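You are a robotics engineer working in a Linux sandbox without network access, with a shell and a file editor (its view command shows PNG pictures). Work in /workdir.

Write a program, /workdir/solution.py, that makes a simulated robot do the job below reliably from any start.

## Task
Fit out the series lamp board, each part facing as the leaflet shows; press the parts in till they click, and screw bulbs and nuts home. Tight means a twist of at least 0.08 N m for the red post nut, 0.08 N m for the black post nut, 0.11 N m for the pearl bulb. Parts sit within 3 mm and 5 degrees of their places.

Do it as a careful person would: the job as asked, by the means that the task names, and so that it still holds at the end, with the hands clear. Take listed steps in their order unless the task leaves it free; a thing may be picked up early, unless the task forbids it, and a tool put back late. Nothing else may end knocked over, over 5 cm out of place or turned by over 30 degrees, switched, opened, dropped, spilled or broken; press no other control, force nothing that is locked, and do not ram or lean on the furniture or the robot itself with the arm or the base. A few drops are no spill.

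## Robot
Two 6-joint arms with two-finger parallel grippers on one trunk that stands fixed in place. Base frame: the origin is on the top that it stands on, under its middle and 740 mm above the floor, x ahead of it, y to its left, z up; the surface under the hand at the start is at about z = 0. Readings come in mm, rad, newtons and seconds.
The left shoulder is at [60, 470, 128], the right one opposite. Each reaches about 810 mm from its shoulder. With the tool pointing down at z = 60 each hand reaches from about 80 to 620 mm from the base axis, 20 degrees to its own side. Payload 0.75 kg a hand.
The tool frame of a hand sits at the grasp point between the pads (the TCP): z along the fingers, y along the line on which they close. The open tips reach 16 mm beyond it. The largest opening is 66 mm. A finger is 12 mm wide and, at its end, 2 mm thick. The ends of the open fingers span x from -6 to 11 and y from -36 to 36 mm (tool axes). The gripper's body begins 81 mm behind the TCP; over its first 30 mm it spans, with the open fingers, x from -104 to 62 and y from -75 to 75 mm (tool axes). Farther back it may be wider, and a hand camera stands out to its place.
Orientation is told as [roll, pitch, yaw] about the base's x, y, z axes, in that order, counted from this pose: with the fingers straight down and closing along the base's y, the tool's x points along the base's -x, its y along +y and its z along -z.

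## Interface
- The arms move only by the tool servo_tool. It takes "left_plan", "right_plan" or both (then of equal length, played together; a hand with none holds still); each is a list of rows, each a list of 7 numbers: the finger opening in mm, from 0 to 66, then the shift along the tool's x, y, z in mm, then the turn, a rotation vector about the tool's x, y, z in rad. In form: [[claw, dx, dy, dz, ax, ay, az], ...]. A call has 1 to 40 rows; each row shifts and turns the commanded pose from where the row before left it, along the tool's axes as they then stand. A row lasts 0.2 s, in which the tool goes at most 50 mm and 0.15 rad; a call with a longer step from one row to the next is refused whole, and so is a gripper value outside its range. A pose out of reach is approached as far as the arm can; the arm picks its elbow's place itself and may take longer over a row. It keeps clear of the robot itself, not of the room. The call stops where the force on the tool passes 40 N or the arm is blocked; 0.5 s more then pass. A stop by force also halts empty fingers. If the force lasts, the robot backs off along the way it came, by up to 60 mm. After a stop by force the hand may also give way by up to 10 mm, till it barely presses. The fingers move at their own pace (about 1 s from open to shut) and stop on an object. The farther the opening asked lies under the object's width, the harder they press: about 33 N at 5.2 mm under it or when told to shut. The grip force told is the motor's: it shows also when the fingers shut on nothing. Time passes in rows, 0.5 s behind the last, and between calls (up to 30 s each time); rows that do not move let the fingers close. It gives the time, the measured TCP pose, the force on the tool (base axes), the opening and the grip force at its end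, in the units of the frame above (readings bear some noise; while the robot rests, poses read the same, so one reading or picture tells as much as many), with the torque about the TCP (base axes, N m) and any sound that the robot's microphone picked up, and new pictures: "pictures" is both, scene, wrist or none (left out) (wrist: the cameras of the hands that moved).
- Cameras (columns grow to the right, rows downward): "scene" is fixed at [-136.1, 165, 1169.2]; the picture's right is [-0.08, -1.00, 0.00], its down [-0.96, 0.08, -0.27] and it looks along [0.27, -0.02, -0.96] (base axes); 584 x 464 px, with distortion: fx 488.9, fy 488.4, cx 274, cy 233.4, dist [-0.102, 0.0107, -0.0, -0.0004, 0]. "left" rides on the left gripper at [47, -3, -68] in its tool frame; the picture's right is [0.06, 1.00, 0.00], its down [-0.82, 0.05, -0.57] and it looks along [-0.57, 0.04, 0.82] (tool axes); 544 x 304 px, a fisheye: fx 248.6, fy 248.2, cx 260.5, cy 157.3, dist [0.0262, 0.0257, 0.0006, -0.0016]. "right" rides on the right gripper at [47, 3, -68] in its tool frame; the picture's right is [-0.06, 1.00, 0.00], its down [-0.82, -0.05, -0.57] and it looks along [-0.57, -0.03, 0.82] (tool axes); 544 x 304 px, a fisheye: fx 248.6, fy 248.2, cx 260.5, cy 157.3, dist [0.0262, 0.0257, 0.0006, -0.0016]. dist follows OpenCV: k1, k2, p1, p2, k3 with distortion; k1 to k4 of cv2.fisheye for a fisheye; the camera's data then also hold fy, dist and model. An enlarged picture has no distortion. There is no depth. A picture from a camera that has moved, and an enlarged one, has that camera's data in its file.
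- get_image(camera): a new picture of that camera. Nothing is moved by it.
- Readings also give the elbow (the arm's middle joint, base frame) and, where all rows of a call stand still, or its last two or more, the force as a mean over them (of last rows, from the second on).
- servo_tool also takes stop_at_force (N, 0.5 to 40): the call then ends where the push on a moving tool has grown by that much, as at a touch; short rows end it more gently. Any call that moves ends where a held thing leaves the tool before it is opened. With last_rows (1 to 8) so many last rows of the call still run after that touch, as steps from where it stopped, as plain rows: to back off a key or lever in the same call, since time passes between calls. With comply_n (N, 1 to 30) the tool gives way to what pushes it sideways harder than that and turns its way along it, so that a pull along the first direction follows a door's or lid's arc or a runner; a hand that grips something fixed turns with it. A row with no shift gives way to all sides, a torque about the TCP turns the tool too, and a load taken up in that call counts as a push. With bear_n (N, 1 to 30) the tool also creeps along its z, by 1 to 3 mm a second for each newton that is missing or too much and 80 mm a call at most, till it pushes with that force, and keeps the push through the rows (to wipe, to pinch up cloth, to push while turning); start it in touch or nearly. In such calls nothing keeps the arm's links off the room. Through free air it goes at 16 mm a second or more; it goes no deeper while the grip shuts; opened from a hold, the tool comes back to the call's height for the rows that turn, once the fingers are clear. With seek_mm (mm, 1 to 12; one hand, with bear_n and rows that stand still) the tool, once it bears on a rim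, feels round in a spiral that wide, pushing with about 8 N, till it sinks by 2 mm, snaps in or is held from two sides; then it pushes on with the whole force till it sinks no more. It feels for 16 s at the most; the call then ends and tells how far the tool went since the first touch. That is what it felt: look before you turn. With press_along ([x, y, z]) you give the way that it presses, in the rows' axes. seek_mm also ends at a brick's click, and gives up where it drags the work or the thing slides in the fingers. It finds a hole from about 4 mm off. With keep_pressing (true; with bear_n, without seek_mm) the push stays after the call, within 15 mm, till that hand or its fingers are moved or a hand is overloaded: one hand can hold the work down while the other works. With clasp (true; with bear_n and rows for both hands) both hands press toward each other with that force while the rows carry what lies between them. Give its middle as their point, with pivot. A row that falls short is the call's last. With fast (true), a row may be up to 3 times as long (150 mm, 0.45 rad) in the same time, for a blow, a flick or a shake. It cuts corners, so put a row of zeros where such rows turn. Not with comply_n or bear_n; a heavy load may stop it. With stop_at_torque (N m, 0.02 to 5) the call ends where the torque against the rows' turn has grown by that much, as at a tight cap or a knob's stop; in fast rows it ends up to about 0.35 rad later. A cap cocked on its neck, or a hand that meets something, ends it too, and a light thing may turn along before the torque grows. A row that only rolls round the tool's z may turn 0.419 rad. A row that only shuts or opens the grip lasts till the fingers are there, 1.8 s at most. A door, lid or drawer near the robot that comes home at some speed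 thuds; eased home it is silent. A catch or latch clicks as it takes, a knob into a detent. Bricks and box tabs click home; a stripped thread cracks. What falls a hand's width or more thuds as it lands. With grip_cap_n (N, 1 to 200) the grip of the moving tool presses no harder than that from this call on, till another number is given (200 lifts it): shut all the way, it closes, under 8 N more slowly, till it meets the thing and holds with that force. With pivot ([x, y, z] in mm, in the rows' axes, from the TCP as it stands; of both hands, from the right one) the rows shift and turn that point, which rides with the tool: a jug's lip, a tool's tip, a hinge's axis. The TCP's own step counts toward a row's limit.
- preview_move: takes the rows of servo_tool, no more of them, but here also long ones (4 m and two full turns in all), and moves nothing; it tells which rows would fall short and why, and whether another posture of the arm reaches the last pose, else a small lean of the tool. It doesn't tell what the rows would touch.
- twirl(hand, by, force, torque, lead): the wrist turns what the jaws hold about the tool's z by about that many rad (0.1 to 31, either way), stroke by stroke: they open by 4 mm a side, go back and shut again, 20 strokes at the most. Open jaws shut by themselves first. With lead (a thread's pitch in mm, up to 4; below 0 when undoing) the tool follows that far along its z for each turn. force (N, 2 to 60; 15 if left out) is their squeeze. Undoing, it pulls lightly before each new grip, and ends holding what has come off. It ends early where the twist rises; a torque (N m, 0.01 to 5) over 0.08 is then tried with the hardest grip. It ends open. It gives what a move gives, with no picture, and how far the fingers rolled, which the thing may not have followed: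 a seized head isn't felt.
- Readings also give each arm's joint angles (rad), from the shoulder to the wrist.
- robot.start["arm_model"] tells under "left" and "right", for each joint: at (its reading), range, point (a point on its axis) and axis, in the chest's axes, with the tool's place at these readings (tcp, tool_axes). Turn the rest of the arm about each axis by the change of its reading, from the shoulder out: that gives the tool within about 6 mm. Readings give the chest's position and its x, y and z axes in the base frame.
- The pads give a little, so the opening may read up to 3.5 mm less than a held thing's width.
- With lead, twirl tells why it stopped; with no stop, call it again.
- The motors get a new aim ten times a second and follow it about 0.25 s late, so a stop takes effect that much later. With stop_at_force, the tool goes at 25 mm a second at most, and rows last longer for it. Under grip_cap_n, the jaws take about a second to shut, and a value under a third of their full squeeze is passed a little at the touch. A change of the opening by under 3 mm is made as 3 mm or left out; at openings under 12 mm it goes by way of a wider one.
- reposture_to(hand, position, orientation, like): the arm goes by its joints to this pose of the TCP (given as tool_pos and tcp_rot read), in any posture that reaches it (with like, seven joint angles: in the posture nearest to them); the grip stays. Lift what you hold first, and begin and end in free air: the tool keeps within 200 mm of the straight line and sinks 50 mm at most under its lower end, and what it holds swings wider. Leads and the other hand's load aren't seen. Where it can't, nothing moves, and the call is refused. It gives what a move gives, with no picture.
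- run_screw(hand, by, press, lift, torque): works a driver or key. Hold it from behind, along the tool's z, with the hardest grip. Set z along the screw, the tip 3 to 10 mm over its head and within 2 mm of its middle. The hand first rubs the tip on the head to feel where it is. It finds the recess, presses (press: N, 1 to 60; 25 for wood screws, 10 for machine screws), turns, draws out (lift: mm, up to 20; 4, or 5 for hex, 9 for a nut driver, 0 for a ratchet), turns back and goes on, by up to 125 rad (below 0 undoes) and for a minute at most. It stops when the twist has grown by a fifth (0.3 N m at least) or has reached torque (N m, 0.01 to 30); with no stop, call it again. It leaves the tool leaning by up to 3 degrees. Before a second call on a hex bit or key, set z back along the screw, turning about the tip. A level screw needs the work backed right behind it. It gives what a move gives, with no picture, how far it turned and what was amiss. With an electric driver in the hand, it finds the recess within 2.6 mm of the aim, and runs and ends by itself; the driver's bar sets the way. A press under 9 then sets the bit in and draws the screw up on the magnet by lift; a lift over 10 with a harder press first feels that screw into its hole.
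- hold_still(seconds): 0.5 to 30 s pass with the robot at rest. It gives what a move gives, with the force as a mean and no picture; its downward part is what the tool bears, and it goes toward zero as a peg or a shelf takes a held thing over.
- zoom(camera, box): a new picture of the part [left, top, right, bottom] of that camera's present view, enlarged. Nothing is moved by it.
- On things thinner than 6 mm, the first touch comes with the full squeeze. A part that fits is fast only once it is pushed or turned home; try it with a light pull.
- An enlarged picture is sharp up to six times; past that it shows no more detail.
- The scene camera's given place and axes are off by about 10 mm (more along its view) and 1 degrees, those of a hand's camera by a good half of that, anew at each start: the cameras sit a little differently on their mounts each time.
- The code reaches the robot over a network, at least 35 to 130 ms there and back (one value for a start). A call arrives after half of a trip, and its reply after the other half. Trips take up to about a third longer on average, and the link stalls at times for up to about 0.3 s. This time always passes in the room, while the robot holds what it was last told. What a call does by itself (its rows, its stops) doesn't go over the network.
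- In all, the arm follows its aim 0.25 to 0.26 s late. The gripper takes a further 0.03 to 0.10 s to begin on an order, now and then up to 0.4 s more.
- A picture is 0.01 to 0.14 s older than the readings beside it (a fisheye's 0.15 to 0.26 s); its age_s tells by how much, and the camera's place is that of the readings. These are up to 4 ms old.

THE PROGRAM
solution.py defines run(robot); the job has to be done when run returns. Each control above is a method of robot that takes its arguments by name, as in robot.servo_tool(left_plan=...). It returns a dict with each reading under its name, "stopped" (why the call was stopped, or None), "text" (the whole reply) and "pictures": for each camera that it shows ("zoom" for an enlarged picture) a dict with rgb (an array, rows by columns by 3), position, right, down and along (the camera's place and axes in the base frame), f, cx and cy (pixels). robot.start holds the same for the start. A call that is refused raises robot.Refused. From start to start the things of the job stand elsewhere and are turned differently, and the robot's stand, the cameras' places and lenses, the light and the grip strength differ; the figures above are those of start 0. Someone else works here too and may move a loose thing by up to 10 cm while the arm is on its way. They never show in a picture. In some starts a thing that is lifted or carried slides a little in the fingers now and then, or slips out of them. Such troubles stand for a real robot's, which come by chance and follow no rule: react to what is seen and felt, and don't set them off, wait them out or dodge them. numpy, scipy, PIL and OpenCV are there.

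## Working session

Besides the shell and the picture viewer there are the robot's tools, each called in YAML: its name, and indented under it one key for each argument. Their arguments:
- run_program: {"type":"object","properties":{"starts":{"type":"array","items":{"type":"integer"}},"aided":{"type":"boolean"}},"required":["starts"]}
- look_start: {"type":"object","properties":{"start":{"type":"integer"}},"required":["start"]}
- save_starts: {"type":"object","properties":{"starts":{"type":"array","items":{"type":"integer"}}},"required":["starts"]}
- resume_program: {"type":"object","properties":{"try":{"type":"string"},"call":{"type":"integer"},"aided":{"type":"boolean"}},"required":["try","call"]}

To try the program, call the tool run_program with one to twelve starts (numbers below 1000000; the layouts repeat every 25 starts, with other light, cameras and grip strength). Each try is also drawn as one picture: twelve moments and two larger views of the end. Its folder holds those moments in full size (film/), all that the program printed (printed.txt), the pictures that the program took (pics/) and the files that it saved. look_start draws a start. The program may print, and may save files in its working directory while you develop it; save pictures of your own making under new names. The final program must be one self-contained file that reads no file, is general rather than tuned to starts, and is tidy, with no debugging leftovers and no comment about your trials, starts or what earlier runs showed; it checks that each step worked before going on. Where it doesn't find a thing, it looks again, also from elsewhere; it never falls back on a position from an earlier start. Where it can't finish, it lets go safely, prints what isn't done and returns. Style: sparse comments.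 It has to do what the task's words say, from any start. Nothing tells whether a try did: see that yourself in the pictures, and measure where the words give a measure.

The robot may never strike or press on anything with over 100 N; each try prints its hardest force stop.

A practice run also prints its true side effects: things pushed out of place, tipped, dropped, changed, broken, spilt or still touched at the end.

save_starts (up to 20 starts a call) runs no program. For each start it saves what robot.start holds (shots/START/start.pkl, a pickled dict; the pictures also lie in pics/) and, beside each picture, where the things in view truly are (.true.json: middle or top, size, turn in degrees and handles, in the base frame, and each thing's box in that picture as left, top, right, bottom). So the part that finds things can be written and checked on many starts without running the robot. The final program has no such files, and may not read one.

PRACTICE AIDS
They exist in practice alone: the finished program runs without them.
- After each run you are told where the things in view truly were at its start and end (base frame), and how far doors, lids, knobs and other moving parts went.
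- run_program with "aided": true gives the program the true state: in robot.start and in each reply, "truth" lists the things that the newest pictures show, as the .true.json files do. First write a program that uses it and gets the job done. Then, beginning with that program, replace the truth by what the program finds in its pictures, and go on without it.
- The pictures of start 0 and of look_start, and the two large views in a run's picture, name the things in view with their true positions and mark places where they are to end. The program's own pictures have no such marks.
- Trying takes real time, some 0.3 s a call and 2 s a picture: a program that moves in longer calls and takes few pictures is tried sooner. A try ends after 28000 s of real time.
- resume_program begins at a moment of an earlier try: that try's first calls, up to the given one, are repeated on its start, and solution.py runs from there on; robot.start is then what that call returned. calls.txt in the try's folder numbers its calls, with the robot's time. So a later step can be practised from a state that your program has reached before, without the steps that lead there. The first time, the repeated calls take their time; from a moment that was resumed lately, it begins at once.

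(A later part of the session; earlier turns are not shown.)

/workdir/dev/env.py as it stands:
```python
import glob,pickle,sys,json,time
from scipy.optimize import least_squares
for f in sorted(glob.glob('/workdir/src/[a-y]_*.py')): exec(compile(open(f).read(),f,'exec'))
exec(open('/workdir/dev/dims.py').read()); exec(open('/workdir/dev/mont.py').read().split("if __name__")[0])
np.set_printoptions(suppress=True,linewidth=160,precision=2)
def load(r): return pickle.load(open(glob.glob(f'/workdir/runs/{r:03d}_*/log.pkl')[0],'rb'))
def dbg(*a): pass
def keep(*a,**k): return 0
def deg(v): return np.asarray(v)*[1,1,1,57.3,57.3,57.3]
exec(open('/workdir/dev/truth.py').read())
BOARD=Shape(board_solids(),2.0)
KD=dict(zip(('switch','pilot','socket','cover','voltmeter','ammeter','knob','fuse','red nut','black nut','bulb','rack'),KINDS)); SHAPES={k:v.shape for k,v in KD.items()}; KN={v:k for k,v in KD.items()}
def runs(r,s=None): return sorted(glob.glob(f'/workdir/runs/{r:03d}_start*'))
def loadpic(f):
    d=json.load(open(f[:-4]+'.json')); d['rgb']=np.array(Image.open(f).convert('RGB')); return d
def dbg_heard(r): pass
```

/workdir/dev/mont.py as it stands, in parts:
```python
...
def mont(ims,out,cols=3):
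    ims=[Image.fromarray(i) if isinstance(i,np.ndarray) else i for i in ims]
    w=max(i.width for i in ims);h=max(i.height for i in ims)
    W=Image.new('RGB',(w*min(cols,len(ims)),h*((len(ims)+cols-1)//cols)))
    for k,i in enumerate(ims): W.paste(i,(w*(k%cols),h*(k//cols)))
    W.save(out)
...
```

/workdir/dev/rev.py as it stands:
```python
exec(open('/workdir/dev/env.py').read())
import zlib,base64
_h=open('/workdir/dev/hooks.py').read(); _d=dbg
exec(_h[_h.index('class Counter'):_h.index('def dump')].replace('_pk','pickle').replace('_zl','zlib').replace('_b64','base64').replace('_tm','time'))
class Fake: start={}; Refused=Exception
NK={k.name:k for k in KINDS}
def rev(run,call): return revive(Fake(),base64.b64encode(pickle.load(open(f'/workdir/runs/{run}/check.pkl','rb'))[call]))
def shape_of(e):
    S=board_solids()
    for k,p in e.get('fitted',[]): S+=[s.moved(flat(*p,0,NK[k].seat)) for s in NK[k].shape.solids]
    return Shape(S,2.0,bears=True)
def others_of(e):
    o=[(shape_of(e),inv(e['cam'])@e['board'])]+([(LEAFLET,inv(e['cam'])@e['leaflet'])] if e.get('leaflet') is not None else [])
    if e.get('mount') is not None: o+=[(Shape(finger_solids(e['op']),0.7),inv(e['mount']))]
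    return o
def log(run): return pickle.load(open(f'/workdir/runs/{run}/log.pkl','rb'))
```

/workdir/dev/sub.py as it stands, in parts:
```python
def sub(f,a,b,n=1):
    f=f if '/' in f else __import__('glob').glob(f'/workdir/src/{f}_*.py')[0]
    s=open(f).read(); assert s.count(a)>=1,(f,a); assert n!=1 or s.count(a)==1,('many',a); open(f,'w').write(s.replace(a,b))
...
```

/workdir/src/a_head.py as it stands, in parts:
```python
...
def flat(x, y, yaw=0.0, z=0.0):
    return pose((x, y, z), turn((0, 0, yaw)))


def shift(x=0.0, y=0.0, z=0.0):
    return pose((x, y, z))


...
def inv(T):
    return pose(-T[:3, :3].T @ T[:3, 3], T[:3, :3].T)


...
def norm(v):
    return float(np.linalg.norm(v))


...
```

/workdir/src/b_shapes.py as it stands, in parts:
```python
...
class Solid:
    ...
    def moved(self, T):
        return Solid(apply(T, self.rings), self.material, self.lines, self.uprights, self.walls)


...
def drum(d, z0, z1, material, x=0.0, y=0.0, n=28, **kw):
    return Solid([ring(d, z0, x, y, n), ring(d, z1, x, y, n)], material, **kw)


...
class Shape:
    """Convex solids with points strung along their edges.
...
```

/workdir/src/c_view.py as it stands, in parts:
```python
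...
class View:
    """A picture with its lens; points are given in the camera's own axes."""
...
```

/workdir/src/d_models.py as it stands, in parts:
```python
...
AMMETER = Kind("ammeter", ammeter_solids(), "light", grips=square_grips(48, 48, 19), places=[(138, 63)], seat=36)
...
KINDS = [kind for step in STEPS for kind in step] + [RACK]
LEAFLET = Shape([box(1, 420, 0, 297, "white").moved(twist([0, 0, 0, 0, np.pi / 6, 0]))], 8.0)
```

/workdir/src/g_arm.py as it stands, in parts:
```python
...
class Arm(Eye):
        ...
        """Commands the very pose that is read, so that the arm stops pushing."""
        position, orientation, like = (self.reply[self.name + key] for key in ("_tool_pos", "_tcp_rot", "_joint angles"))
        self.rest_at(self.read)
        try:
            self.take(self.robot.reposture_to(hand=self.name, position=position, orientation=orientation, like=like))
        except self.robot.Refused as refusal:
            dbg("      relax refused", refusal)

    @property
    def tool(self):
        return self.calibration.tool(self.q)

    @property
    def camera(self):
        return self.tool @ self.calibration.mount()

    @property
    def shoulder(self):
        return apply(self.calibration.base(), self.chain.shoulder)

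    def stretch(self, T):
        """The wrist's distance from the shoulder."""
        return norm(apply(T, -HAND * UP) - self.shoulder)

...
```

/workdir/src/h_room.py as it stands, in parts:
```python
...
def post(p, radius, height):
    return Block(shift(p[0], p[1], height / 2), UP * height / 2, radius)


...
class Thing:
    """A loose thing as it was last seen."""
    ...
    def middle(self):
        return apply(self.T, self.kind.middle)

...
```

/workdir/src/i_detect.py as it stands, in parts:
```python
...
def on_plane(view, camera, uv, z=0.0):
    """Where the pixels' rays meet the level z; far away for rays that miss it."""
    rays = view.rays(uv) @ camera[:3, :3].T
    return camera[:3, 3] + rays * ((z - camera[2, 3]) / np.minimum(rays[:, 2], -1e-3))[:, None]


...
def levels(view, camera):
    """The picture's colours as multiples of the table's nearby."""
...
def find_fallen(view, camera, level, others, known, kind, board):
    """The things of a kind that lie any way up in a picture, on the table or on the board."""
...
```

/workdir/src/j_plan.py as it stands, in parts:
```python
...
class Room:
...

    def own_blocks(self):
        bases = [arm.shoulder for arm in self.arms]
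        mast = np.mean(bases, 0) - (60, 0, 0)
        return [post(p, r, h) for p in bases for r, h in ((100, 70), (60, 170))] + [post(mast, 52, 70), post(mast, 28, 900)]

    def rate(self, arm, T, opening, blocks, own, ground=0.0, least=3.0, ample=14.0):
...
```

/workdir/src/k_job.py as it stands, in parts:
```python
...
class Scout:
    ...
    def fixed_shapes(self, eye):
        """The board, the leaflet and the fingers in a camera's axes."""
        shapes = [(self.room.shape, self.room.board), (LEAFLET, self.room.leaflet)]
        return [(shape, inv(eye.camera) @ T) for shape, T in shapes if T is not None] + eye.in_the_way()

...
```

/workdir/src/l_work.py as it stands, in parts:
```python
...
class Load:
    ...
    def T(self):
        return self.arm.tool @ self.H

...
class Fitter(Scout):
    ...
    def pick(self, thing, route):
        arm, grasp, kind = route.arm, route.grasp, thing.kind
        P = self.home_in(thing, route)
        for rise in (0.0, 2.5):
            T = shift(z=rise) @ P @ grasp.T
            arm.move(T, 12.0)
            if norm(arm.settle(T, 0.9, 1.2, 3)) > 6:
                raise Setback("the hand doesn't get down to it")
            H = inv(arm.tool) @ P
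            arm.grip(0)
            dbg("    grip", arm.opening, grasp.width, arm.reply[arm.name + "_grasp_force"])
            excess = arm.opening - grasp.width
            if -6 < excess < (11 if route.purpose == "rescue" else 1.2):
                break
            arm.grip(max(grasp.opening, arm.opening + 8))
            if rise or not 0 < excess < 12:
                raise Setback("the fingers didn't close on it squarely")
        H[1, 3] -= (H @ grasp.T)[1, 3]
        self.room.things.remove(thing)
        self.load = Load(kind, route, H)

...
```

View /workdir/pics/m.png

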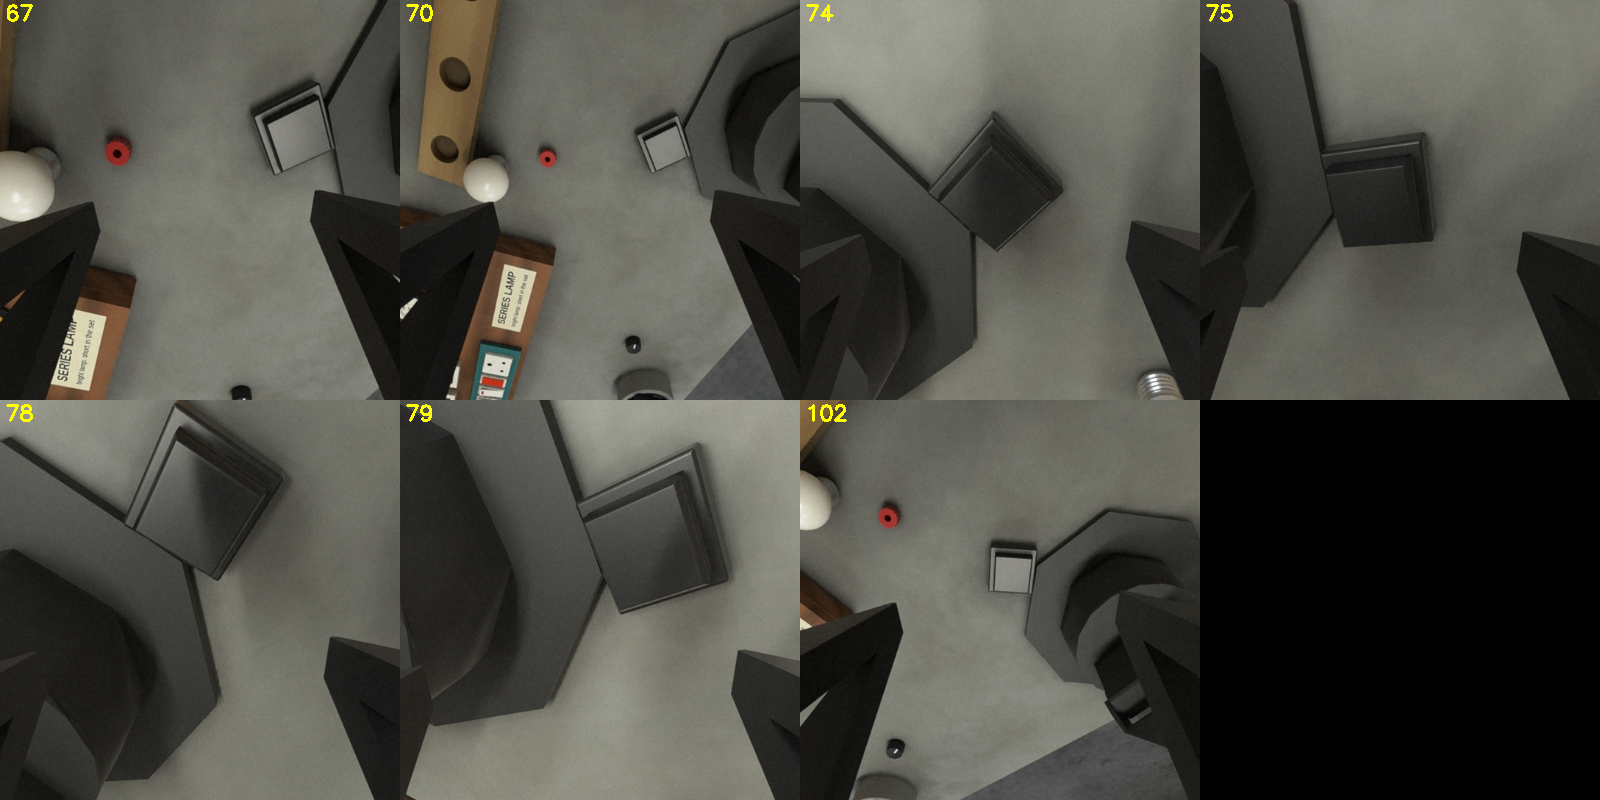

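```bash
cd /workdir && nproc; awk '/^== bulb \(0, 63\)/{f=1} f' runs/031_start6/dbg.txt | grep -vE "lower|crossing" | cut -c1-210 | awk '/snug/{s=s" "$2;next} {if(s){print "      snug"s; s=""} print}' | tail -42; echo; awk '/^== red nut/{f=1} /^== black/{f=0} f' runs/031_start11/dbg.txt | grep -vE "lower|crossing" | cut -c1-210 | awk '/snug/{s=s" "$2;next} {if(s){print "      snug"s; s=""} print}' | tail -22;  echo; awk '/^== red nut/{f=1} /^== black/{f=0} f' runs/031_start9/dbg.txt | grep -vE "lower|crossing" | cut -c1-210 | awk '/snug/{s=s" "$2;next} {if(s){print "      snug"s; s=""} print}' | tail -12
```

```text
2
== bulb (0, 63) call 724 clock 1432.80
  route right fit [245.92 -12.37] 0.45 lean 0 w 44 d 14 at [ 300.94 -294.77] 45.46 end tilt 0.00 0.00
    part 142 0.85 0.85 [-1.82  0.36  2.3   0.07  0.17 -0.  ]
    near 144 0.88 [ 0.53  0.02 -0.28 -0.14 -0.54 -0.  ]
      settled 3 [0.81 1.19 0.71]
    grip 40.60 44 32.90
    held 145 0.64 0.64 [-0.2   0.25  0.89 -0.83 -0.72 -0.01]
    board 146 0.77 767 [-2.88 -2.77  0.19 -0.01  0.04  0.12]
      settled 1 [-0.05  0.06 -2.29]
    offered [-0.04 -0.07 81.29 -0.42  0.25  0.24]
      at [ 0.09  1.1  66.46 -0.15 -0.03  0.16]
      at [ 0.09  1.1  66.46 -0.15 -0.03  0.16]
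      at [ 0.09  1.1  66.46 -0.15 -0.03  0.16]
      bear 5 [3.5, 15.5, 8.2] clock: 1472.6 | stops so far: 1, the hardest at 50 N
      at [ 0.97  0.93 66.43 -0.15 -1.02  0.27]
      turned 1.12 left 14.58 [ 0.87 -0.79  0.06] 40.20 -0.05 clock: 1475.3 | stops so far: 1, the hardest at 50 N | stopped in row 5 (right hand): the torque grew by the amount asked; the commanded pose is now 
      back [ 0.45 -0.11  3.84]
      settled 1 [0.9  1.29 1.51]
      shut 39.00 [1.71 0.95 1.28]
      turned 3.94 left 10.64 [ 0.35 -0.09  1.18] 38.60 -0.01 clock: 1486.5 | stops so far: 1, the hardest at 50 N | stopped in row 13 (right hand): the torque grew by the amount asked; the commanded pose is now
      back [-0.21  0.42  3.09]
      settled 1 [0.09 1.28 1.16]
      shut 40.20 [1.46 0.44 0.96]
      turned 4.56 left 6.08 [0.76 0.36 1.38] 39.80 0.00 clock: 1497.3 | stops so far: 1, the hardest at 50 N | stopped in row 13 (right hand): the torque grew by the amount asked; the commanded pose is now the 
      snug -0.01 0.00 0.03 0.02 -0.01 0.00 -0.00 -0.03 -0.03 -0.04 -0.01 -0.02 -0.07 -0.00 -0.05 -0.06
      back [0.24 0.69 3.14]
      settled 1 [0.12 0.15 1.65]
      shut 40.20 [ 1.08 -0.21  0.48]
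      turned 4.57 left 1.51 [ 2.01 -1.17  0.8 ] 40.20 0.06 clock: 1529.2 | stops so far: 1, the hardest at 50 N
      turned 0.94 left 0.57 [ 1.69 -1.36  0.77] 40.20 0.19 clock: 1532.1 | stops so far: 1, the hardest at 50 N
      back [-0.1   0.3   0.27]
      settled 0 [-0.1   0.3   0.27]
      shut 39.40 [ 1.75 -0.39 -0.2 ]
      turned 0.08 left 0.49 [ 1.72 -0.56 -0.26] 39.40 -0.21 clock: 1539.8 | stops so far: 1, the hardest at 50 N | stopped in row 4 (right hand): the torque grew by the amount asked; the commanded pose is now t
      snug 0.20 0.16 0.17 0.41
== end call 796 clock 1556.80

      turned 5.68 left 23.35 [1.35 0.14 2.07] 15.60 0.02 clock: 743.6
      back [0.17 0.76 1.22]
      settled 0 [0.17 0.76 1.22]
      shut 15.80 [1.18 0.1  1.23]
      turned 5.68 left 17.67 [ 1.15 -0.16  0.96] 15.80 0.02 clock: 752.9
      back [0.9  0.54 0.45]
      settled 0 [0.9  0.54 0.45]
      shut 15.50 [1.1  0.01 0.46]
      turned 5.69 left 11.98 [ 1.25 -0.16  0.36] 15.50 0.00 clock: 762.1
      back [-0.06 -0.45 -0.52]
      settled 0 [-0.06 -0.45 -0.52]
      shut 14.60 [ 0.17 -0.66 -0.49]
      turned 5.68 left 6.31 [ 0.88 -1.37 -0.65] 14.60 0.01 clock: 771.6
      back [ 0.09 -0.97 -0.48]
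      settled 0 [ 0.09 -0.97 -0.48]
      shut 15.10 [-0.12 -0.86 -0.49]
      turned 4.80 left 1.50 [ 2.19 -1.34 -0.51] 15.00 0.02 clock: 780.6
      turned 0.89 left 0.61 [ 0.7  -1.67 -0.66] 15.00 0.04 clock: 783.2
      back [-0.15 -0.26  0.51]
      settled 0 [-0.15 -0.26  0.51]
      shut 15.80 [ 0.37 -0.67  0.45]
      turned 0.65 left -0.03 [ 0.07 -0.08  0.52] 15.80 -0.15 clock: 791.7 | stopped in row 9 (right hand): the torque grew by the amount asked; the commanded pose is now the measured one

      shut 15.70 [ 0.4  -0.41 -0.33]
      turned 5.68 left 6.56 [ 0.93 -0.65 -0.23] 15.70 0.00 clock: 2446.1
      back [-0.4   0.3  -0.22]
      settled 0 [-0.4   0.3  -0.22]
      shut 15.70 [ 0.32 -0.3  -0.23]
      turned 5.04 left 1.51 [ 1.74 -0.55 -0.13] 15.70 0.02 clock: 2455.2
      turned 0.65 left 0.87 [ 0.93 -0.56 -0.04] 15.70 0.07 clock: 2458.2
      back [-0.34 -0.19 -0.02]
      settled 0 [-0.34 -0.19 -0.02]
      shut 14.80 [ 0.28 -0.54  0.16]
      turned 0.93 left -0.06 [-0.08  0.55  0.34] 14.80 0.17 clock: 2466.8
      turned 0.76 left -0.82 [-2.68  6.71  0.07] 13.40 -0.22 clock: 2470.3 | stopped in row 11 (right hand): the torque grew by the amount asked; the commanded pose is now the measured one
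```

```bash
cd /workdir && ls runs/031_start9 && cat src/b_shapes.py src/c_view.py
```

```text
calls.txt
check.pkl
dbg.txt
film
film.png
log.pkl
pics
printed.txt
solution.py
track.pkl
# ---------------------------------------------------------------- shapes

COLOURS = {
    "table": (118, 118, 110), "wood": (128, 84, 56), "pit": (75, 48, 32), "white": (222, 218, 210),
    "cream": (225, 215, 180), "red": (205, 50, 35), "black": (42, 42, 42), "teal": (68, 136, 142),
    "brass": (170, 130, 35), "steel": (150, 150, 150), "bore": (15, 15, 15), "well": (130, 112, 70),
    "beech": (165, 130, 70), "finger": (35, 34, 33), "shade": (45, 70, 72), "slate": (95, 98, 108),
}
MATERIAL = {name: i for i, name in enumerate(COLOURS)}
PALETTE = np.array(list(COLOURS.values()), float)


def rect(w, l, z, x=0.0, y=0.0):
    return np.array([[x + a * w / 2, y + b * l / 2, z] for a, b in ((1, 1), (-1, 1), (-1, -1), (1, -1))], float)


def ring(d, z, x=0.0, y=0.0, n=28):
    a = np.arange(n) * 2 * np.pi / n
    r = d / 2 * (1 + np.pi ** 2 / (3 * n * n))
    return np.c_[x + r * np.cos(a), y + r * np.sin(a), np.full(n, float(z))]


class Solid:
    """A convex body lofted through rings of corners, lowest first; `lines` names the rings that show as edges."""

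    def __init__(self, rings, material, lines=None, uprights=True, walls=None):
        V = self.rings = np.array(rings, float)
        self.material, self.uprights, self.walls = material, uprights, walls
        self.lines = range(len(V)) if lines is None else lines
        nxt = np.roll(V, -1, 1)
        sides = unit(np.cross(nxt[1:] - V[:-1], V[1:] - nxt[:-1]))
        caps = unit(np.cross(V[[0, -1]], nxt[[0, -1]]).sum(1)) * [[-1], [1]]
        self.normals = np.r_[sides.reshape(-1, 3), caps]
        self.offsets = (self.normals * np.r_[V[:-1].reshape(-1, 3), V[[0, -1], 0]]).sum(1)
        self.materials = np.array([MATERIAL[walls or material]] * (len(self.normals) - 1) + [MATERIAL[material]])
        self.centre = V.reshape(-1, 3).mean(0)
        self.radius = np.linalg.norm(V - self.centre, axis=2).max() + 0.01
        n = V.shape[1]
        faces = np.r_[np.tile(caps[0], (1, n, 1)), sides, np.tile(caps[1], (1, n, 1))]
        edges = [np.c_[V[k], nxt[k], faces[k], faces[k + 1]] for k in self.lines]
        if uprights:
            edges += [np.c_[V[k], V[k + 1], np.roll(sides[k], 1, 0), sides[k]] for k in range(len(V) - 1)]
        self.edges = np.concatenate(edges) if edges else np.zeros((0, 12))

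    def edged(self):
        return self if self.lines else Solid(self.rings, self.material)

    def moved(self, T):
        return Solid(apply(T, self.rings), self.material, self.lines, self.uprights, self.walls)


def box(w, l, z0, z1, material, x=0.0, y=0.0, **kw):
    return Solid([rect(w, l, z0, x, y), rect(w, l, z1, x, y)], material, **kw)


def cushion(w, l, z0, z1, radius, material):
    """A box with rounded edges."""
    arc = np.linspace(0, np.pi / 2, 6)
    a = (np.arange(4)[:, None] * np.pi / 2 + arc).ravel()
    core, out = np.repeat(rect(w - 2 * radius, l - 2 * radius, 0), len(arc), 0), np.c_[np.cos(a), np.sin(a), 0 * a]
    lower = [(radius * np.cos(t), z0 + radius * (1 - np.sin(t))) for t in arc[-2::-1]]
    upper = [(radius * np.cos(t), z1 - radius * (1 - np.sin(t))) for t in arc[:-1]]
    return Solid([core + r * out + z * UP for r, z in lower + upper], material)


def drum(d, z0, z1, material, x=0.0, y=0.0, n=28, **kw):
    return Solid([ring(d, z0, x, y, n), ring(d, z1, x, y, n)], material, **kw)


def decal(corners, material, weight=1):
    return Solid([corners - 0.05 * UP, corners + 0.03 * UP], material, lines=[1] * weight, uprights=False)


class Shape:
    """Convex solids with points strung along their edges.

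    `dimming` darkens the faces that don't look up; on a shape that `bears`, things may lie.
    """

    def __init__(self, solids, spacing=1.0, dimming=0.0, bears=False):
        self.solids, self.dimming, self.bears = solids, dimming, bears
        self.edges = np.concatenate([s.edges for s in solids])
        length = np.linalg.norm(self.edges[:, 3:6] - self.edges[:, :3], axis=1)
        count = np.where(length > 0.3, np.maximum(np.round(length / spacing), 1), 0).astype(int)
        self.edge = np.repeat(np.arange(len(count)), count)
        self.part = np.concatenate([(np.arange(c) + 0.5) / c for c in count if c])[:, None]
        e = self.edges[self.edge]
        self.points = e[:, :3] + self.part * (e[:, 3:6] - e[:, :3])
        self.tangents = unit(e[:, 3:6] - e[:, :3])
        self.faces = e[:, 6:9], e[:, 9:12]
        self.smooth = (e[:, 6:9] * e[:, 9:12]).sum(1) > 0.93

    def cast(self, origin, rays):
        """Depth, material and normal where each ray first meets the shape."""
        depth = np.full(len(rays), np.inf)
        material = np.full(len(rays), -1)
        normal = np.zeros((len(rays), 3))
        for s in self.solids:
            c = s.centre - origin
            near = np.flatnonzero(c @ c - np.maximum(rays @ c, 0) ** 2 < s.radius ** 2)
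            if not len(near):
                continue
            slope = rays[near] @ s.normals.T
            t = (s.offsets - s.normals @ origin) / np.where(np.abs(slope) < 1e-9, 1e-9, slope)
            enter = np.where(slope <= -1e-9, t, -np.inf)
            face = enter.argmax(1)
            t0 = enter[np.arange(len(near)), face]
            hit = (t0 < np.where(slope > -1e-9, t, np.inf).min(1)) & (t0 > 0) & (t0 < depth[near])
            k = near[hit]
            depth[k], material[k], normal[k] = t0[hit], s.materials[face[hit]], s.normals[face[hit]]
        return depth, material, normal


# ---------------------------------------------------------------- pictures and edge fitting

NUDGE = np.array([0.05] * 3 + [0.001] * 3)


class View:
    """A picture with its lens; points are given in the camera's own axes."""

    def __init__(self, pic):
        self.rgb = np.ascontiguousarray(pic["rgb"])
        self.image = cv2.GaussianBlur(self.rgb.astype(np.float32), (0, 0), 0.7)
        self.size = np.array(self.rgb.shape[1::-1])
        self.f = np.array([pic["f"], pic.get("fy", pic["f"])], float)
        self.c = np.array([pic["cx"], pic["cy"]], float)
        self.dist = np.array(pic.get("dist", np.zeros(5)), float)
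        self.fisheye = pic.get("model") == "fisheye"
        u, _, vt = np.linalg.svd(np.array([pic["right"], pic["down"], pic["along"]], float).T)
        self.told = pose(pic["position"], u @ vt)
        self.layers = {}

    def project(self, P):
        k = self.dist
        if self.fisheye:
            r = np.maximum(np.hypot(P[..., 0], P[..., 1]), 1e-9)
            a = np.arctan2(r, P[..., 2])
            b = a * a
            return P[..., :2] * (a * (1 + b * (k[0] + b * (k[1] + b * (k[2] + b * k[3])))) / r)[..., None] * self.f + self.c
        xy = P[..., :2] / np.maximum(P[..., 2:], 1e-3)
        if k.any():
            x, y = xy[..., 0], xy[..., 1]
            b = np.minimum(x * x + y * y, 1.5)
            g = 1 + b * (k[0] + b * (k[1] + b * k[4]))
            xy = np.stack([x * g + 2 * k[2] * x * y + k[3] * (b + 2 * x * x),
                           y * g + k[2] * (b + 2 * y * y) + 2 * k[3] * x * y], -1)
        return xy * self.f + self.c

    def rays(self, uv):
        K = np.array([[self.f[0], 0, self.c[0]], [0, self.f[1], self.c[1]], [0, 0, 1]])
        uv = np.asarray(uv, float).reshape(-1, 1, 2)
        if self.fisheye:
            xy = cv2.fisheye.undistortPoints(uv, K, self.dist[:4])
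        else:
            xy = cv2.undistortPoints(uv, K, self.dist)
        return unit(np.c_[xy[:, 0], np.ones(len(uv))])

    def inside(self, uv, margin=3):
        return ((uv > margin) & (uv < self.size - 1 - margin)).all(-1)

    def sample(self, uv):
        uv = uv.astype(np.float32)
        return cv2.remap(self.image, uv[..., 0], uv[..., 1], cv2.INTER_LINEAR, borderMode=cv2.BORDER_REPLICATE)

    def slopes(self, grain):
        """The change of colour along columns and rows, in a picture `grain` times as coarse."""
        if grain not in self.layers:
            small = cv2.resize(self.image, None, fx=1 / grain, fy=1 / grain, interpolation=cv2.INTER_AREA)
            small = cv2.GaussianBlur(small, (0, 0), 0.8)
            gain = np.sqrt(140 / (small.mean(2, keepdims=True) + 20))
            layer = np.concatenate(np.gradient(small, axis=(1, 0)), 2) * gain
            layer[[0, -1]] = layer[:, [0, -1]] = 0
            self.layers[grain] = layer
        return self.layers[grain]


class Outline:
    """The edge points of a shape that a view should show, with the change of colour across each.

    With no `ground` given, what lies behind the shape may be lighter or darker than it.
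    """

    def __init__(self, view, shape, T, others=(), ground="table", limit=900):
        eye = inv(T)[:3, 3]
        sight = shape.points - eye
        a, b = ((sight * n).sum(1) < 0 for n in shape.faces)
        P = apply(T, shape.points)
        k = np.flatnonzero(np.where(shape.smooth, a != b, a | b) & (P[:, 2] > 10) & view.inside(view.project(P)))
        if len(k) > 2 * limit:
            k = k[np.linspace(0, len(k) - 1, 2 * limit).astype(int)]
        span = np.linalg.norm(sight[k], axis=1)
        across = np.cross(sight[k] / span[:, None], shape.tangents[k])
        step = unit(across) * np.maximum(0.2, 1.2 * span / view.f[0])[:, None]
        rays = unit(np.r_[sight[k] + step, sight[k] - step])
        depth, material, normal = shape.cast(eye, rays)
        own = np.isfinite(depth)
        hidden = np.zeros(len(rays), bool)
        for other, To in others:
            rel = inv(To) @ T
            d, m, _ = other.cast(apply(rel, eye), rays @ rel[:3, :3].T)
            front = d < depth
            hidden |= d < np.tile(span, 2) - 1.0
            depth[front], material[front], own[front] = d[front], m[front], False
        either = (material < 0).reshape(2, -1).any(0) & (ground is None)
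        material[material < 0] = MATERIAL[ground or "table"]
        depth = np.minimum(depth, 1e5).reshape(2, -1)
        material, normal = material.reshape(2, -1), normal.reshape(2, -1, 3)
        slack = 1.0 + 4 * np.linalg.norm(step, axis=1)
        seen = (depth.max(0) > span - slack) & (depth.min(0) > span - 3 * slack) & own.reshape(2, -1).any(0)
        seen &= ~hidden.reshape(2, -1).any(0) & (np.linalg.norm(across, axis=1) > 0.3)
        crease = (normal[0] * normal[1]).sum(1) < 0.85
        seen &= (material[0] != material[1]) | crease | (np.abs(depth[0] - depth[1]) > 2 * slack)
        self.index = k[seen]
        self.points, self.step = shape.points[self.index], step[seen]
        self.tangents = shape.tangents[self.index]
        shade = shape.dimming * own.reshape(2, -1) * np.minimum(1 - normal @ (view.told[2, :3] @ T[:3, :3]), 1)
        colours = PALETTE[material] * (1 - shade[..., None])
        change = (colours[0] - colours[1])[seen]
        self.contrast = np.where(either[seen], 0.0, np.linalg.norm(change, axis=1))
        self.change = np.where(self.contrast[:, None] > 45, unit(change), 3 ** -0.5)
        self.trust = np.where((self.contrast > 45) | either[seen], 1.0, 0.35)

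    def __len__(self):
        return len(self.index)

    def place(self, view, T):
        self.uv = view.project(apply(T, self.points))
        along = unit(view.project(apply(T, self.points + 0.1 * self.tangents)) - self.uv)
        normal = along[:, ::-1] * [1, -1]
        side = ((view.project(apply(T, self.points + self.step)) - self.uv) * normal).sum(1)
        self.normal = normal * np.where(side < 0, -1, 1)[:, None]
        return along

    def search(self, view, T, reach):
        """Looks across each edge point for the few likeliest edges within `reach` pixels."""
        along = self.place(view, T)
        s = np.arange(-int(reach) - 2, int(reach) + 3, dtype=float)
        line = self.uv[:, None] + s[:, None] * self.normal[:, None]
        profile = sum(view.sample(line + t * along[:, None]) for t in (-1.5, 0, 1.5)) / 3
        level = (profile[:, 2:] + profile[:, :-2]).mean(2, keepdims=True) / 2
        grad = (profile[:, 2:] - profile[:, :-2]) / 2 * np.sqrt(140 / (level + 20))
        size = np.linalg.norm(grad, axis=2)
        agree = (grad * self.change[:, None]).sum(2)
        power = np.where(self.contrast[:, None] > 45, np.maximum(agree, 0.1 * size), size)
        power *= view.inside(line[:, 1:-1], 1)
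        lo, mid, hi = power[:, :-2], power[:, 1:-1], power[:, 2:]
        peaks = np.where((mid > lo) & (mid >= hi), mid, 0)
        best = np.argsort(-peaks, 1)[:, :4]
        lo, mid, hi, peaks = (np.take_along_axis(v, best, 1) for v in (lo, mid, hi, peaks))
        self.offset = s[2:-2][best] + np.clip(0.5 * (lo - hi) / np.minimum(lo - 2 * mid + hi, -1e-6), -0.5, 0.5)
        knee = 4 + self.contrast[:, None] / 16
        self.strength = peaks ** 2 / (peaks ** 2 + knee ** 2)

    def misfit(self, moved, blur):
        """Soft match of the points, shifted by `moved` pixels: the offsets still to go and their weights."""
        r = self.offset - moved[:, None]
        w = self.strength * np.exp(-0.5 * (r / blur) ** 2)
        total = w.sum(1)
        return (w * r).sum(1) / np.maximum(total, 1e-9), self.trust * total / (total + 0.25)

    def moved(self, view, T):
        return ((view.project(apply(T, self.points)) - self.uv) * self.normal).sum(1)

    def support(self, view, T, blur=1.2):
        r = self.offset - self.moved(view, T)[:, None]
        return (self.strength * np.exp(-0.5 * (r / blur) ** 2)).max(1)


class Fit:
    def __init__(self, T, score=0.0, count=0, info=None):
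        self.T, self.score, self.count = T, score, count
        self.info = np.zeros((6, 6)) if info is None else info


def fit_pose(view, shape, T, spread, reach, prior=None, others=(), ground="table", about=(0, 0, 0)):
    """Draws a shape's pose in the camera's axes onto the edges of the picture.

    `spread` tells how far it may lie from `prior` along and about the shape's own axes, through the point `about`.
    """
    C = pose(about)
    Ci = inv(C)
    prior = T if prior is None else prior
    stiff = np.diag(1 / np.square(spread))
    reach, last = max(reach, 3.0), False
    while True:
        line = Outline(view, shape, T, others, ground)
        if len(line) < 12:
            return Fit(T)
        line.search(view, T, reach)
        J = np.stack([line.moved(view, T @ C @ twist(d) @ Ci) for d in np.diag(NUDGE)], 1) / NUDGE
        away = untwist(Ci @ inv(prior) @ T @ C)
        x = np.zeros(6)
        for blur in np.geomspace(reach / 2, max(reach / 6, 0.8), 8):
            r, w = line.misfit(J @ x, blur)
            # Neighbouring points share their errors, so they count as fewer.
            w = w / (max(blur, 1.0) ** 2 * max(1.0, len(line) / 150))
            info = (J.T * w) @ J
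            x = x + np.linalg.solve(info + stiff, J.T @ (w * r) - stiff @ (away + x))
        T = T @ C @ twist(x) @ Ci
        if last:
            score = (line.support(view, T) * line.trust).sum() / line.trust.sum()
            return Fit(T, float(score), len(line), info)
        last = reach <= 3.0
        reach = max(3.0, reach * 0.5)


def likely_shifts(view, line, T, reach, count=3):
    """The shifts of an outline over the picture, up to `reach` pixels, at which it lies best on edges."""
    grain = max(1, int(round(reach / 12)))
    slopes = view.slopes(grain)
    line.place(view, T)
    k = np.unique(np.linspace(0, len(line) - 1, 160).astype(int))
    steps = np.arange(-int(reach / grain) - 1, int(reach / grain) + 2)
    u, v = np.round((line.uv[k] + 0.5) / grain - 0.5).astype(int).T
    u = np.clip(u[:, None, None] + steps[None, None, :], 0, slopes.shape[1] - 1)
    v = np.clip(v[:, None, None] + steps[None, :, None], 0, slopes.shape[0] - 1)
    weights = (line.normal[k, :, None] * line.change[k, None, :]).reshape(-1, 6).astype(np.float32)
    power = np.einsum("kvuc,kc->kvu", slopes[v, u], weights)
    power = np.where(line.contrast[k, None, None] > 45, np.maximum(power, 0), power) ** 2
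    total = np.tensordot(line.trust[k], power / (power + (4 + line.contrast[k, None, None] / 16) ** 2), 1)
    total /= line.trust[k].sum()
    v, u = np.nonzero((total == ndimage.maximum_filter(total, 3)) & (total >= 0.6 * total.max()))
    best = np.argsort(-total[v, u])[:count]
    return [(total[v[i], u[i]], steps[[u[i], v[i]]] * float(grain)) for i in best], grain


def shifted(view, line, T, pixels, spread, about):
    """The least unlikely change of the pose T that moves its outline by so many pixels."""
    C = pose(about)
    points = line.points[::max(1, len(line) // 40)]
    uv = view.project(apply(T, points))
    J = np.stack([(view.project(apply(T @ C @ twist(d) @ inv(C), points)) - uv).ravel() for d in np.diag(NUDGE)], 1)
    J = J / NUDGE * spread
    loose = len(points) * (1 + 0.05 * norm(pixels)) ** 2
    x = np.linalg.solve(J.T @ J + loose * np.eye(6), J.T @ np.tile(pixels, len(points)))
    return T @ C @ twist(x * spread) @ inv(C)


def find_pose(view, shape, T, spread, reach, others=(), ground="table", about=(0, 0, 0), count=3):
    """Like fit_pose, from a guess that may be `reach` pixels off."""
    line = Outline(view, shape, T, others, ground, 200)
    if len(line) < 12:
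        return Fit(T)
    shifts, grain = likely_shifts(view, line, T, reach, count)
    best = Fit(T)
    for _, pixels in shifts:
        start = shifted(view, line, T, pixels, spread, about)
        fit = fit_pose(view, shape, start, spread, max(4.0 * grain, 0.3 * reach), T, others, ground, about)
        if fit.score > best.score:
            best = fit
        if best.score > 0.68:
            break
    return best
```

```bash
cd /workdir && cat > dev/t36.py <<'E'
exec(open('/workdir/dev/rev.py').read())
L=log('031_start9'); j=rev('031_start9',248)
print([a.shoulder for a in j.arms])
ims=[]
for i in (102,70,74,79):
    e=L[i]; im=np.clip(e['pic']['rgb'].astype(float)*1.8,0,255).astype(np.uint8); im=cv2.resize(im,(816,816)); ims.append(im)
mont(ims,'/workdir/pics/m.png',2)
E
python3 dev/t36.py
```

```text
[array([ 56.92, 470.15, 127.58]), array([  63.13, -469.54,  126.54])]
```

View /workdir/pics/m.png

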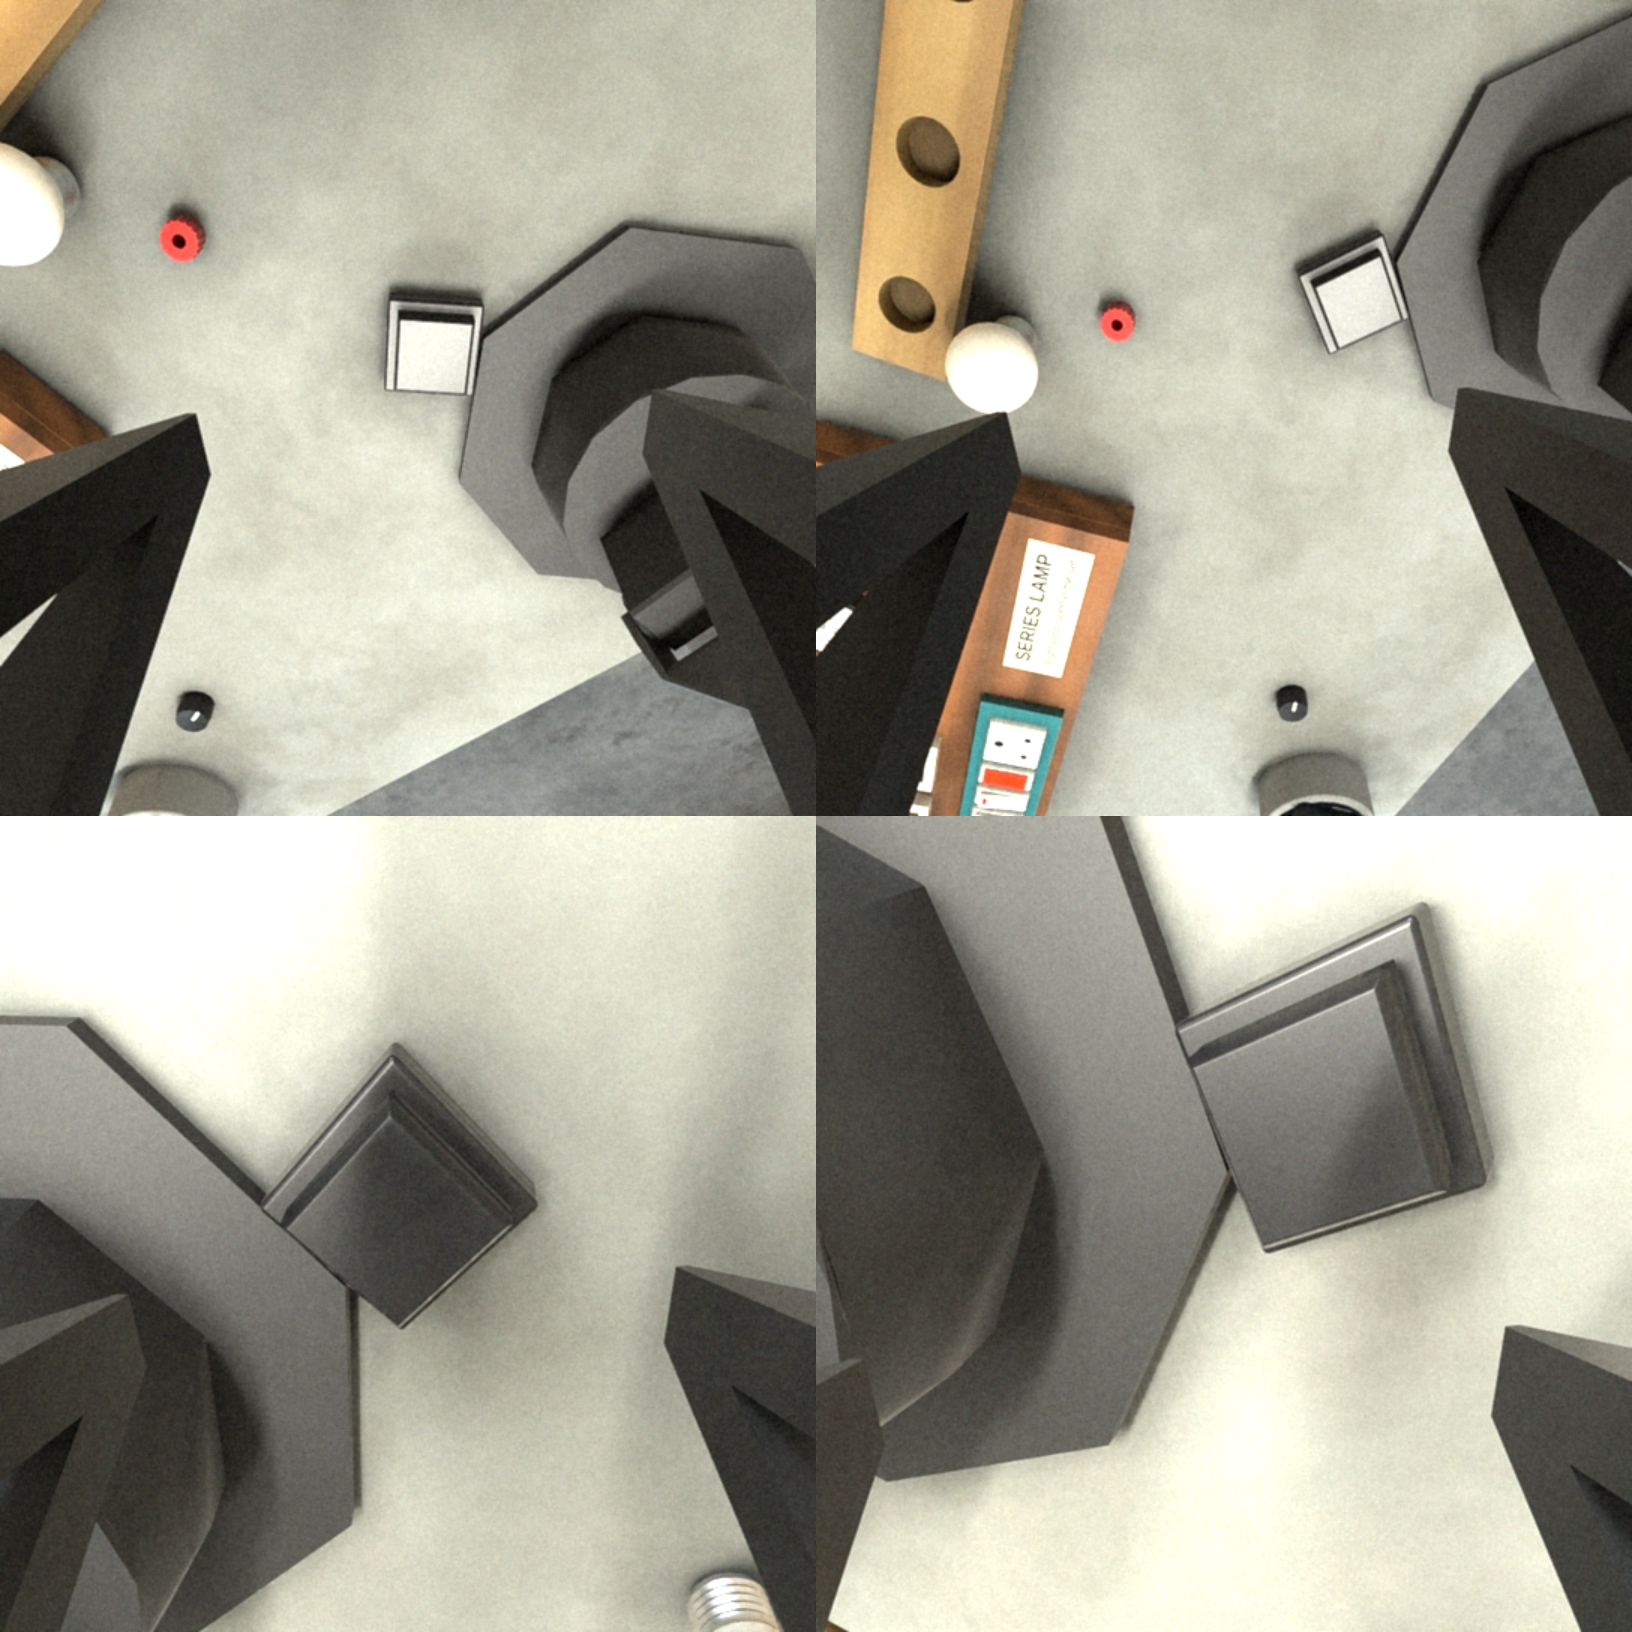

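```bash
cd /workdir && cat > dev/t36.py <<'E'
exec(open('/workdir/dev/rev.py').read())
L=log('031_start9'); j=rev('031_start9',248); S=j.arms[1].shoulder
pts={102:[(630,226),(483,338),(460,480),(540,575),(797,247)],70:[(669,85),(581,262),(616,398)],74:[(76,1022-816),(350,1292-816),(353,1522-816)],79:[(1228-816,1175-816),(1112-816,1442-816),(885-816,1478-816)]}
for z in (8,14):
  print(z)
  for i,p in pts.items():
    e=L[i]; v=View(e['pic']); P=on_plane(v,e['cam'],np.array(p)/1.5,z)-S
    print(i,[(round(np.hypot(*q[:2])),round(np.degrees(np.arctan2(q[1],q[0])))) for q in P])
pts={102:[(553,380),(532,465),(650,315),(740,328)],79:[(1045-816,1160-816),(925-816,885-816)]}
for i,p in pts.items():
    e=L[i]; v=View(e['pic']); P=on_plane(v,e['cam'],np.array(p)/1.5,10)-S
    print(i,[(round(np.hypot(*q[:2])),round(np.degrees(np.arctan2(q[1],q[0])))) for q in P])
e=L[102]; v=View(e['pic'])
for z in (60,76): print(z,[(round(np.hypot(*q[:2])),round(np.degrees(np.arctan2(q[1],q[0])))) for q in on_plane(v,e['cam'],np.array([(565,500),(590,440),(690,375),(770,385)])/1.5,z)-S])
E
python3 dev/t36.py
```

```text
8
102 [(109, -22), (110, 24), (111, 68), (113, 115), (109, -66)]
70 [(109, -21), (110, 24), (111, 68)]
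74 [(113, 67), (112, 22), (111, -22)]
79 [(111, 22), (111, -22), (111, -68)]
14
102 [(111, -21), (112, 23), (110, 67), (110, 113), (108, -65)]
70 [(111, -20), (111, 23), (111, 67)]
74 [(115, 66), (113, 23), (110, -19)]
79 [(113, 23), (110, -19), (105, -65)]
102 [(66, 25), (68, 69), (66, -26), (67, -68)]
79 [(69, 21), (69, 67)]
60 [(58, 66), (52, 30), (52, -30), (56, -72)]
76 [(61, 57), (59, 25), (59, -24), (57, -61)]
```

```bash
cd /workdir && cp -r src src_bak8 && cat dev/sub.py && python3 - <<'E'
exec(open('dev/sub.py').read())
sub('d','''LEAFLET = Shape(''','''FOOT = Shape([drum(211, 0, 10, "black", n=8).moved(flat(0, 0, np.pi / 8)), drum(130, 10, 76, "black")], 8.0)
MAST = Shape([drum(104, 0, 70, "steel")], 8.0)
LEAFLET = Shape(''')
sub('k','''        """The board, the leaflet and the fingers in a camera's axes."""
        shapes = [(self.room.shape, self.room.board), (LEAFLET, self.room.leaflet)]
''','''        """The board, the leaflet, the robot's feet and the fingers in a camera's axes."""
        shapes = [(self.room.shape, self.room.board), (LEAFLET, self.room.leaflet), (MAST, shift(*self.room.mast[:2]))]
        shapes += [(FOOT, shift(*arm.shoulder[:2])) for arm in self.arms]
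''')
sub('j','''    def own_blocks(self):
        bases = [arm.shoulder for arm in self.arms]
        mast = np.mean(bases, 0) - (60, 0, 0)
        return [post(p, r, h) for p in bases for r, h in ((100, 70), (60, 170))] + [post(mast, 52, 70), post(mast, 28, 900)]
''','''    @property
    def mast(self):
        return np.mean([arm.shoulder for arm in self.arms], 0) - (60, 0, 0)

    def own_blocks(self):
        feet = [post(arm.shoulder, radius, height) for arm in self.arms for radius, height in ((100, 70), (60, 170))]
        return feet + [post(self.mast, 52, 70), post(self.mast, 28, 900)]
''')
sub('l','''            if -6 < excess < (11''','''            if -4 - 0.25 * max(grasp.depth, 8) < excess < (11''')
E
cat > dev/t37.py <<'E'
exec(open('/workdir/dev/rev.py').read())
L=log('031_start9'); j=rev('031_start9',248)
print(np.linalg.norm(FOOT.solids[0].rings[0][:,:2],axis=1))
def feet(e): return [(MAST,inv(e['cam'])@shift(*j.room.mast[:2]))]+[(FOOT,inv(e['cam'])@shift(*a.shoulder[:2])) for a in j.arms]
for i in range(67,104):
    e=L[i]
    if e['tag']!='scan': continue
    v=View(e['pic']); lv=levels(v,e['cam']); known=[Thing(NK[k],T,q) for k,T,q in e['things'] if q>0.6]
    t=time.time(); h=find_fallen(v,e['cam'],lv,others_of(e)+feet(e),known,AMMETER,e['board'])
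    print(i,e['eye'],round(time.time()-t,1),[(round(x.quality,2),x.middle.round().tolist(),round(np.degrees(np.arccos(np.clip(x.T[2,2],-1,1))))) for x in h])
E
python3 dev/t37.py
```

```text
def sub(f,a,b,n=1):
    f=f if '/' in f else __import__('glob').glob(f'/workdir/src/{f}_*.py')[0]
    s=open(f).read(); assert s.count(a)>=1,(f,a); assert n!=1 or s.count(a)==1,('many',a); open(f,'w').write(s.replace(a,b))
def between_(f,a,b,new):
    "replace from the start of a up to (not including) b"
    f=f if '/' in f else __import__('glob').glob(f'/workdir/src/{f}_*.py')[0]
    s=open(f).read(); i=s.index(a); k=s.index(b,i+1) if b else len(s); open(f,'w').write(s[:i]+new+s[k:])
[110.92 110.92 110.92 110.92 110.92 110.92 110.92 110.92]
67 right 5.4 [(0.39, [179.0, -403.0, 13.0], 180), (0.64, [271.0, -230.0, 23.0], 67)]
68 right 2.1 []
69 right 2.0 []
70 right 6.1 [(0.4, [277.0, -227.0, 32.0], 127), (0.32, [356.0, -349.0, 23.0], 68), (0.55, [278.0, -82.0, 51.0], 45)]
71 right 4.2 []
72 right 3.4 []
73 right 2.4 []
74 right 3.5 [(0.45, [180.0, -402.0, 13.0], 180)]
75 right 1.9 [(0.59, [179.0, -402.0, 13.0], 180)]
76 right 0.1 []
77 right 0.1 []
78 right 2.0 [(0.71, [179.0, -402.0, 13.0], 180)]
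79 right 1.9 [(0.62, [179.0, -402.0, 13.0], 180)]
80 scene 6.5 [(0.79, [179.0, -402.0, 13.0], 180), (0.52, [341.0, -486.0, 24.0], 90), (0.49, [316.0, -547.0, 34.0], 106), (0.67, [426.0, -448.0, 24.0], 90)]
81 scene 3.7 [(0.56, [176.0, -404.0, 23.0], 149), (0.35, [299.0, -223.0, 24.0], 90)]
82 scene 0.1 []
83 scene 1.3 [(0.31, [-27.0, 513.0, 23.0], 67)]
84 scene 9.4 [(0.5, [585.0, -543.0, 23.0], 67), (0.56, [429.0, -482.0, 23.0], 67), (0.52, [343.0, -487.0, 24.0], 90), (0.55, [318.0, -555.0, 24.0], 90), (0.4, [508.0, -537.0, 24.0], 90)]
85 scene 2.7 [(0.43, [299.0, -221.0, 24.0], 90), (0.38, [412.0, -226.0, 24.0], 90)]
86 scene 0.1 []
87 scene 0.1 []
88 right 0.1 []
89 right 0.1 []
90 right 4.1 [(0.41, [-39.0, -517.0, 24.0], 90)]
91 right 9.4 []
92 right 1.5 [(0.47, [437.0, -434.0, 24.0], 90)]
93 right 0.1 []
94 right 0.1 []
95 right 0.1 []
96 right 0.1 []
97 left 0.1 []
98 right 1.6 []
99 right 0.1 []
100 right 1.7 []
101 right 1.7 []
102 right 4.9 [(0.5, [275.0, -220.0, 26.0], 139), (0.35, [178.0, -403.0, 13.0], 180)]
103 right 0.1 []
```

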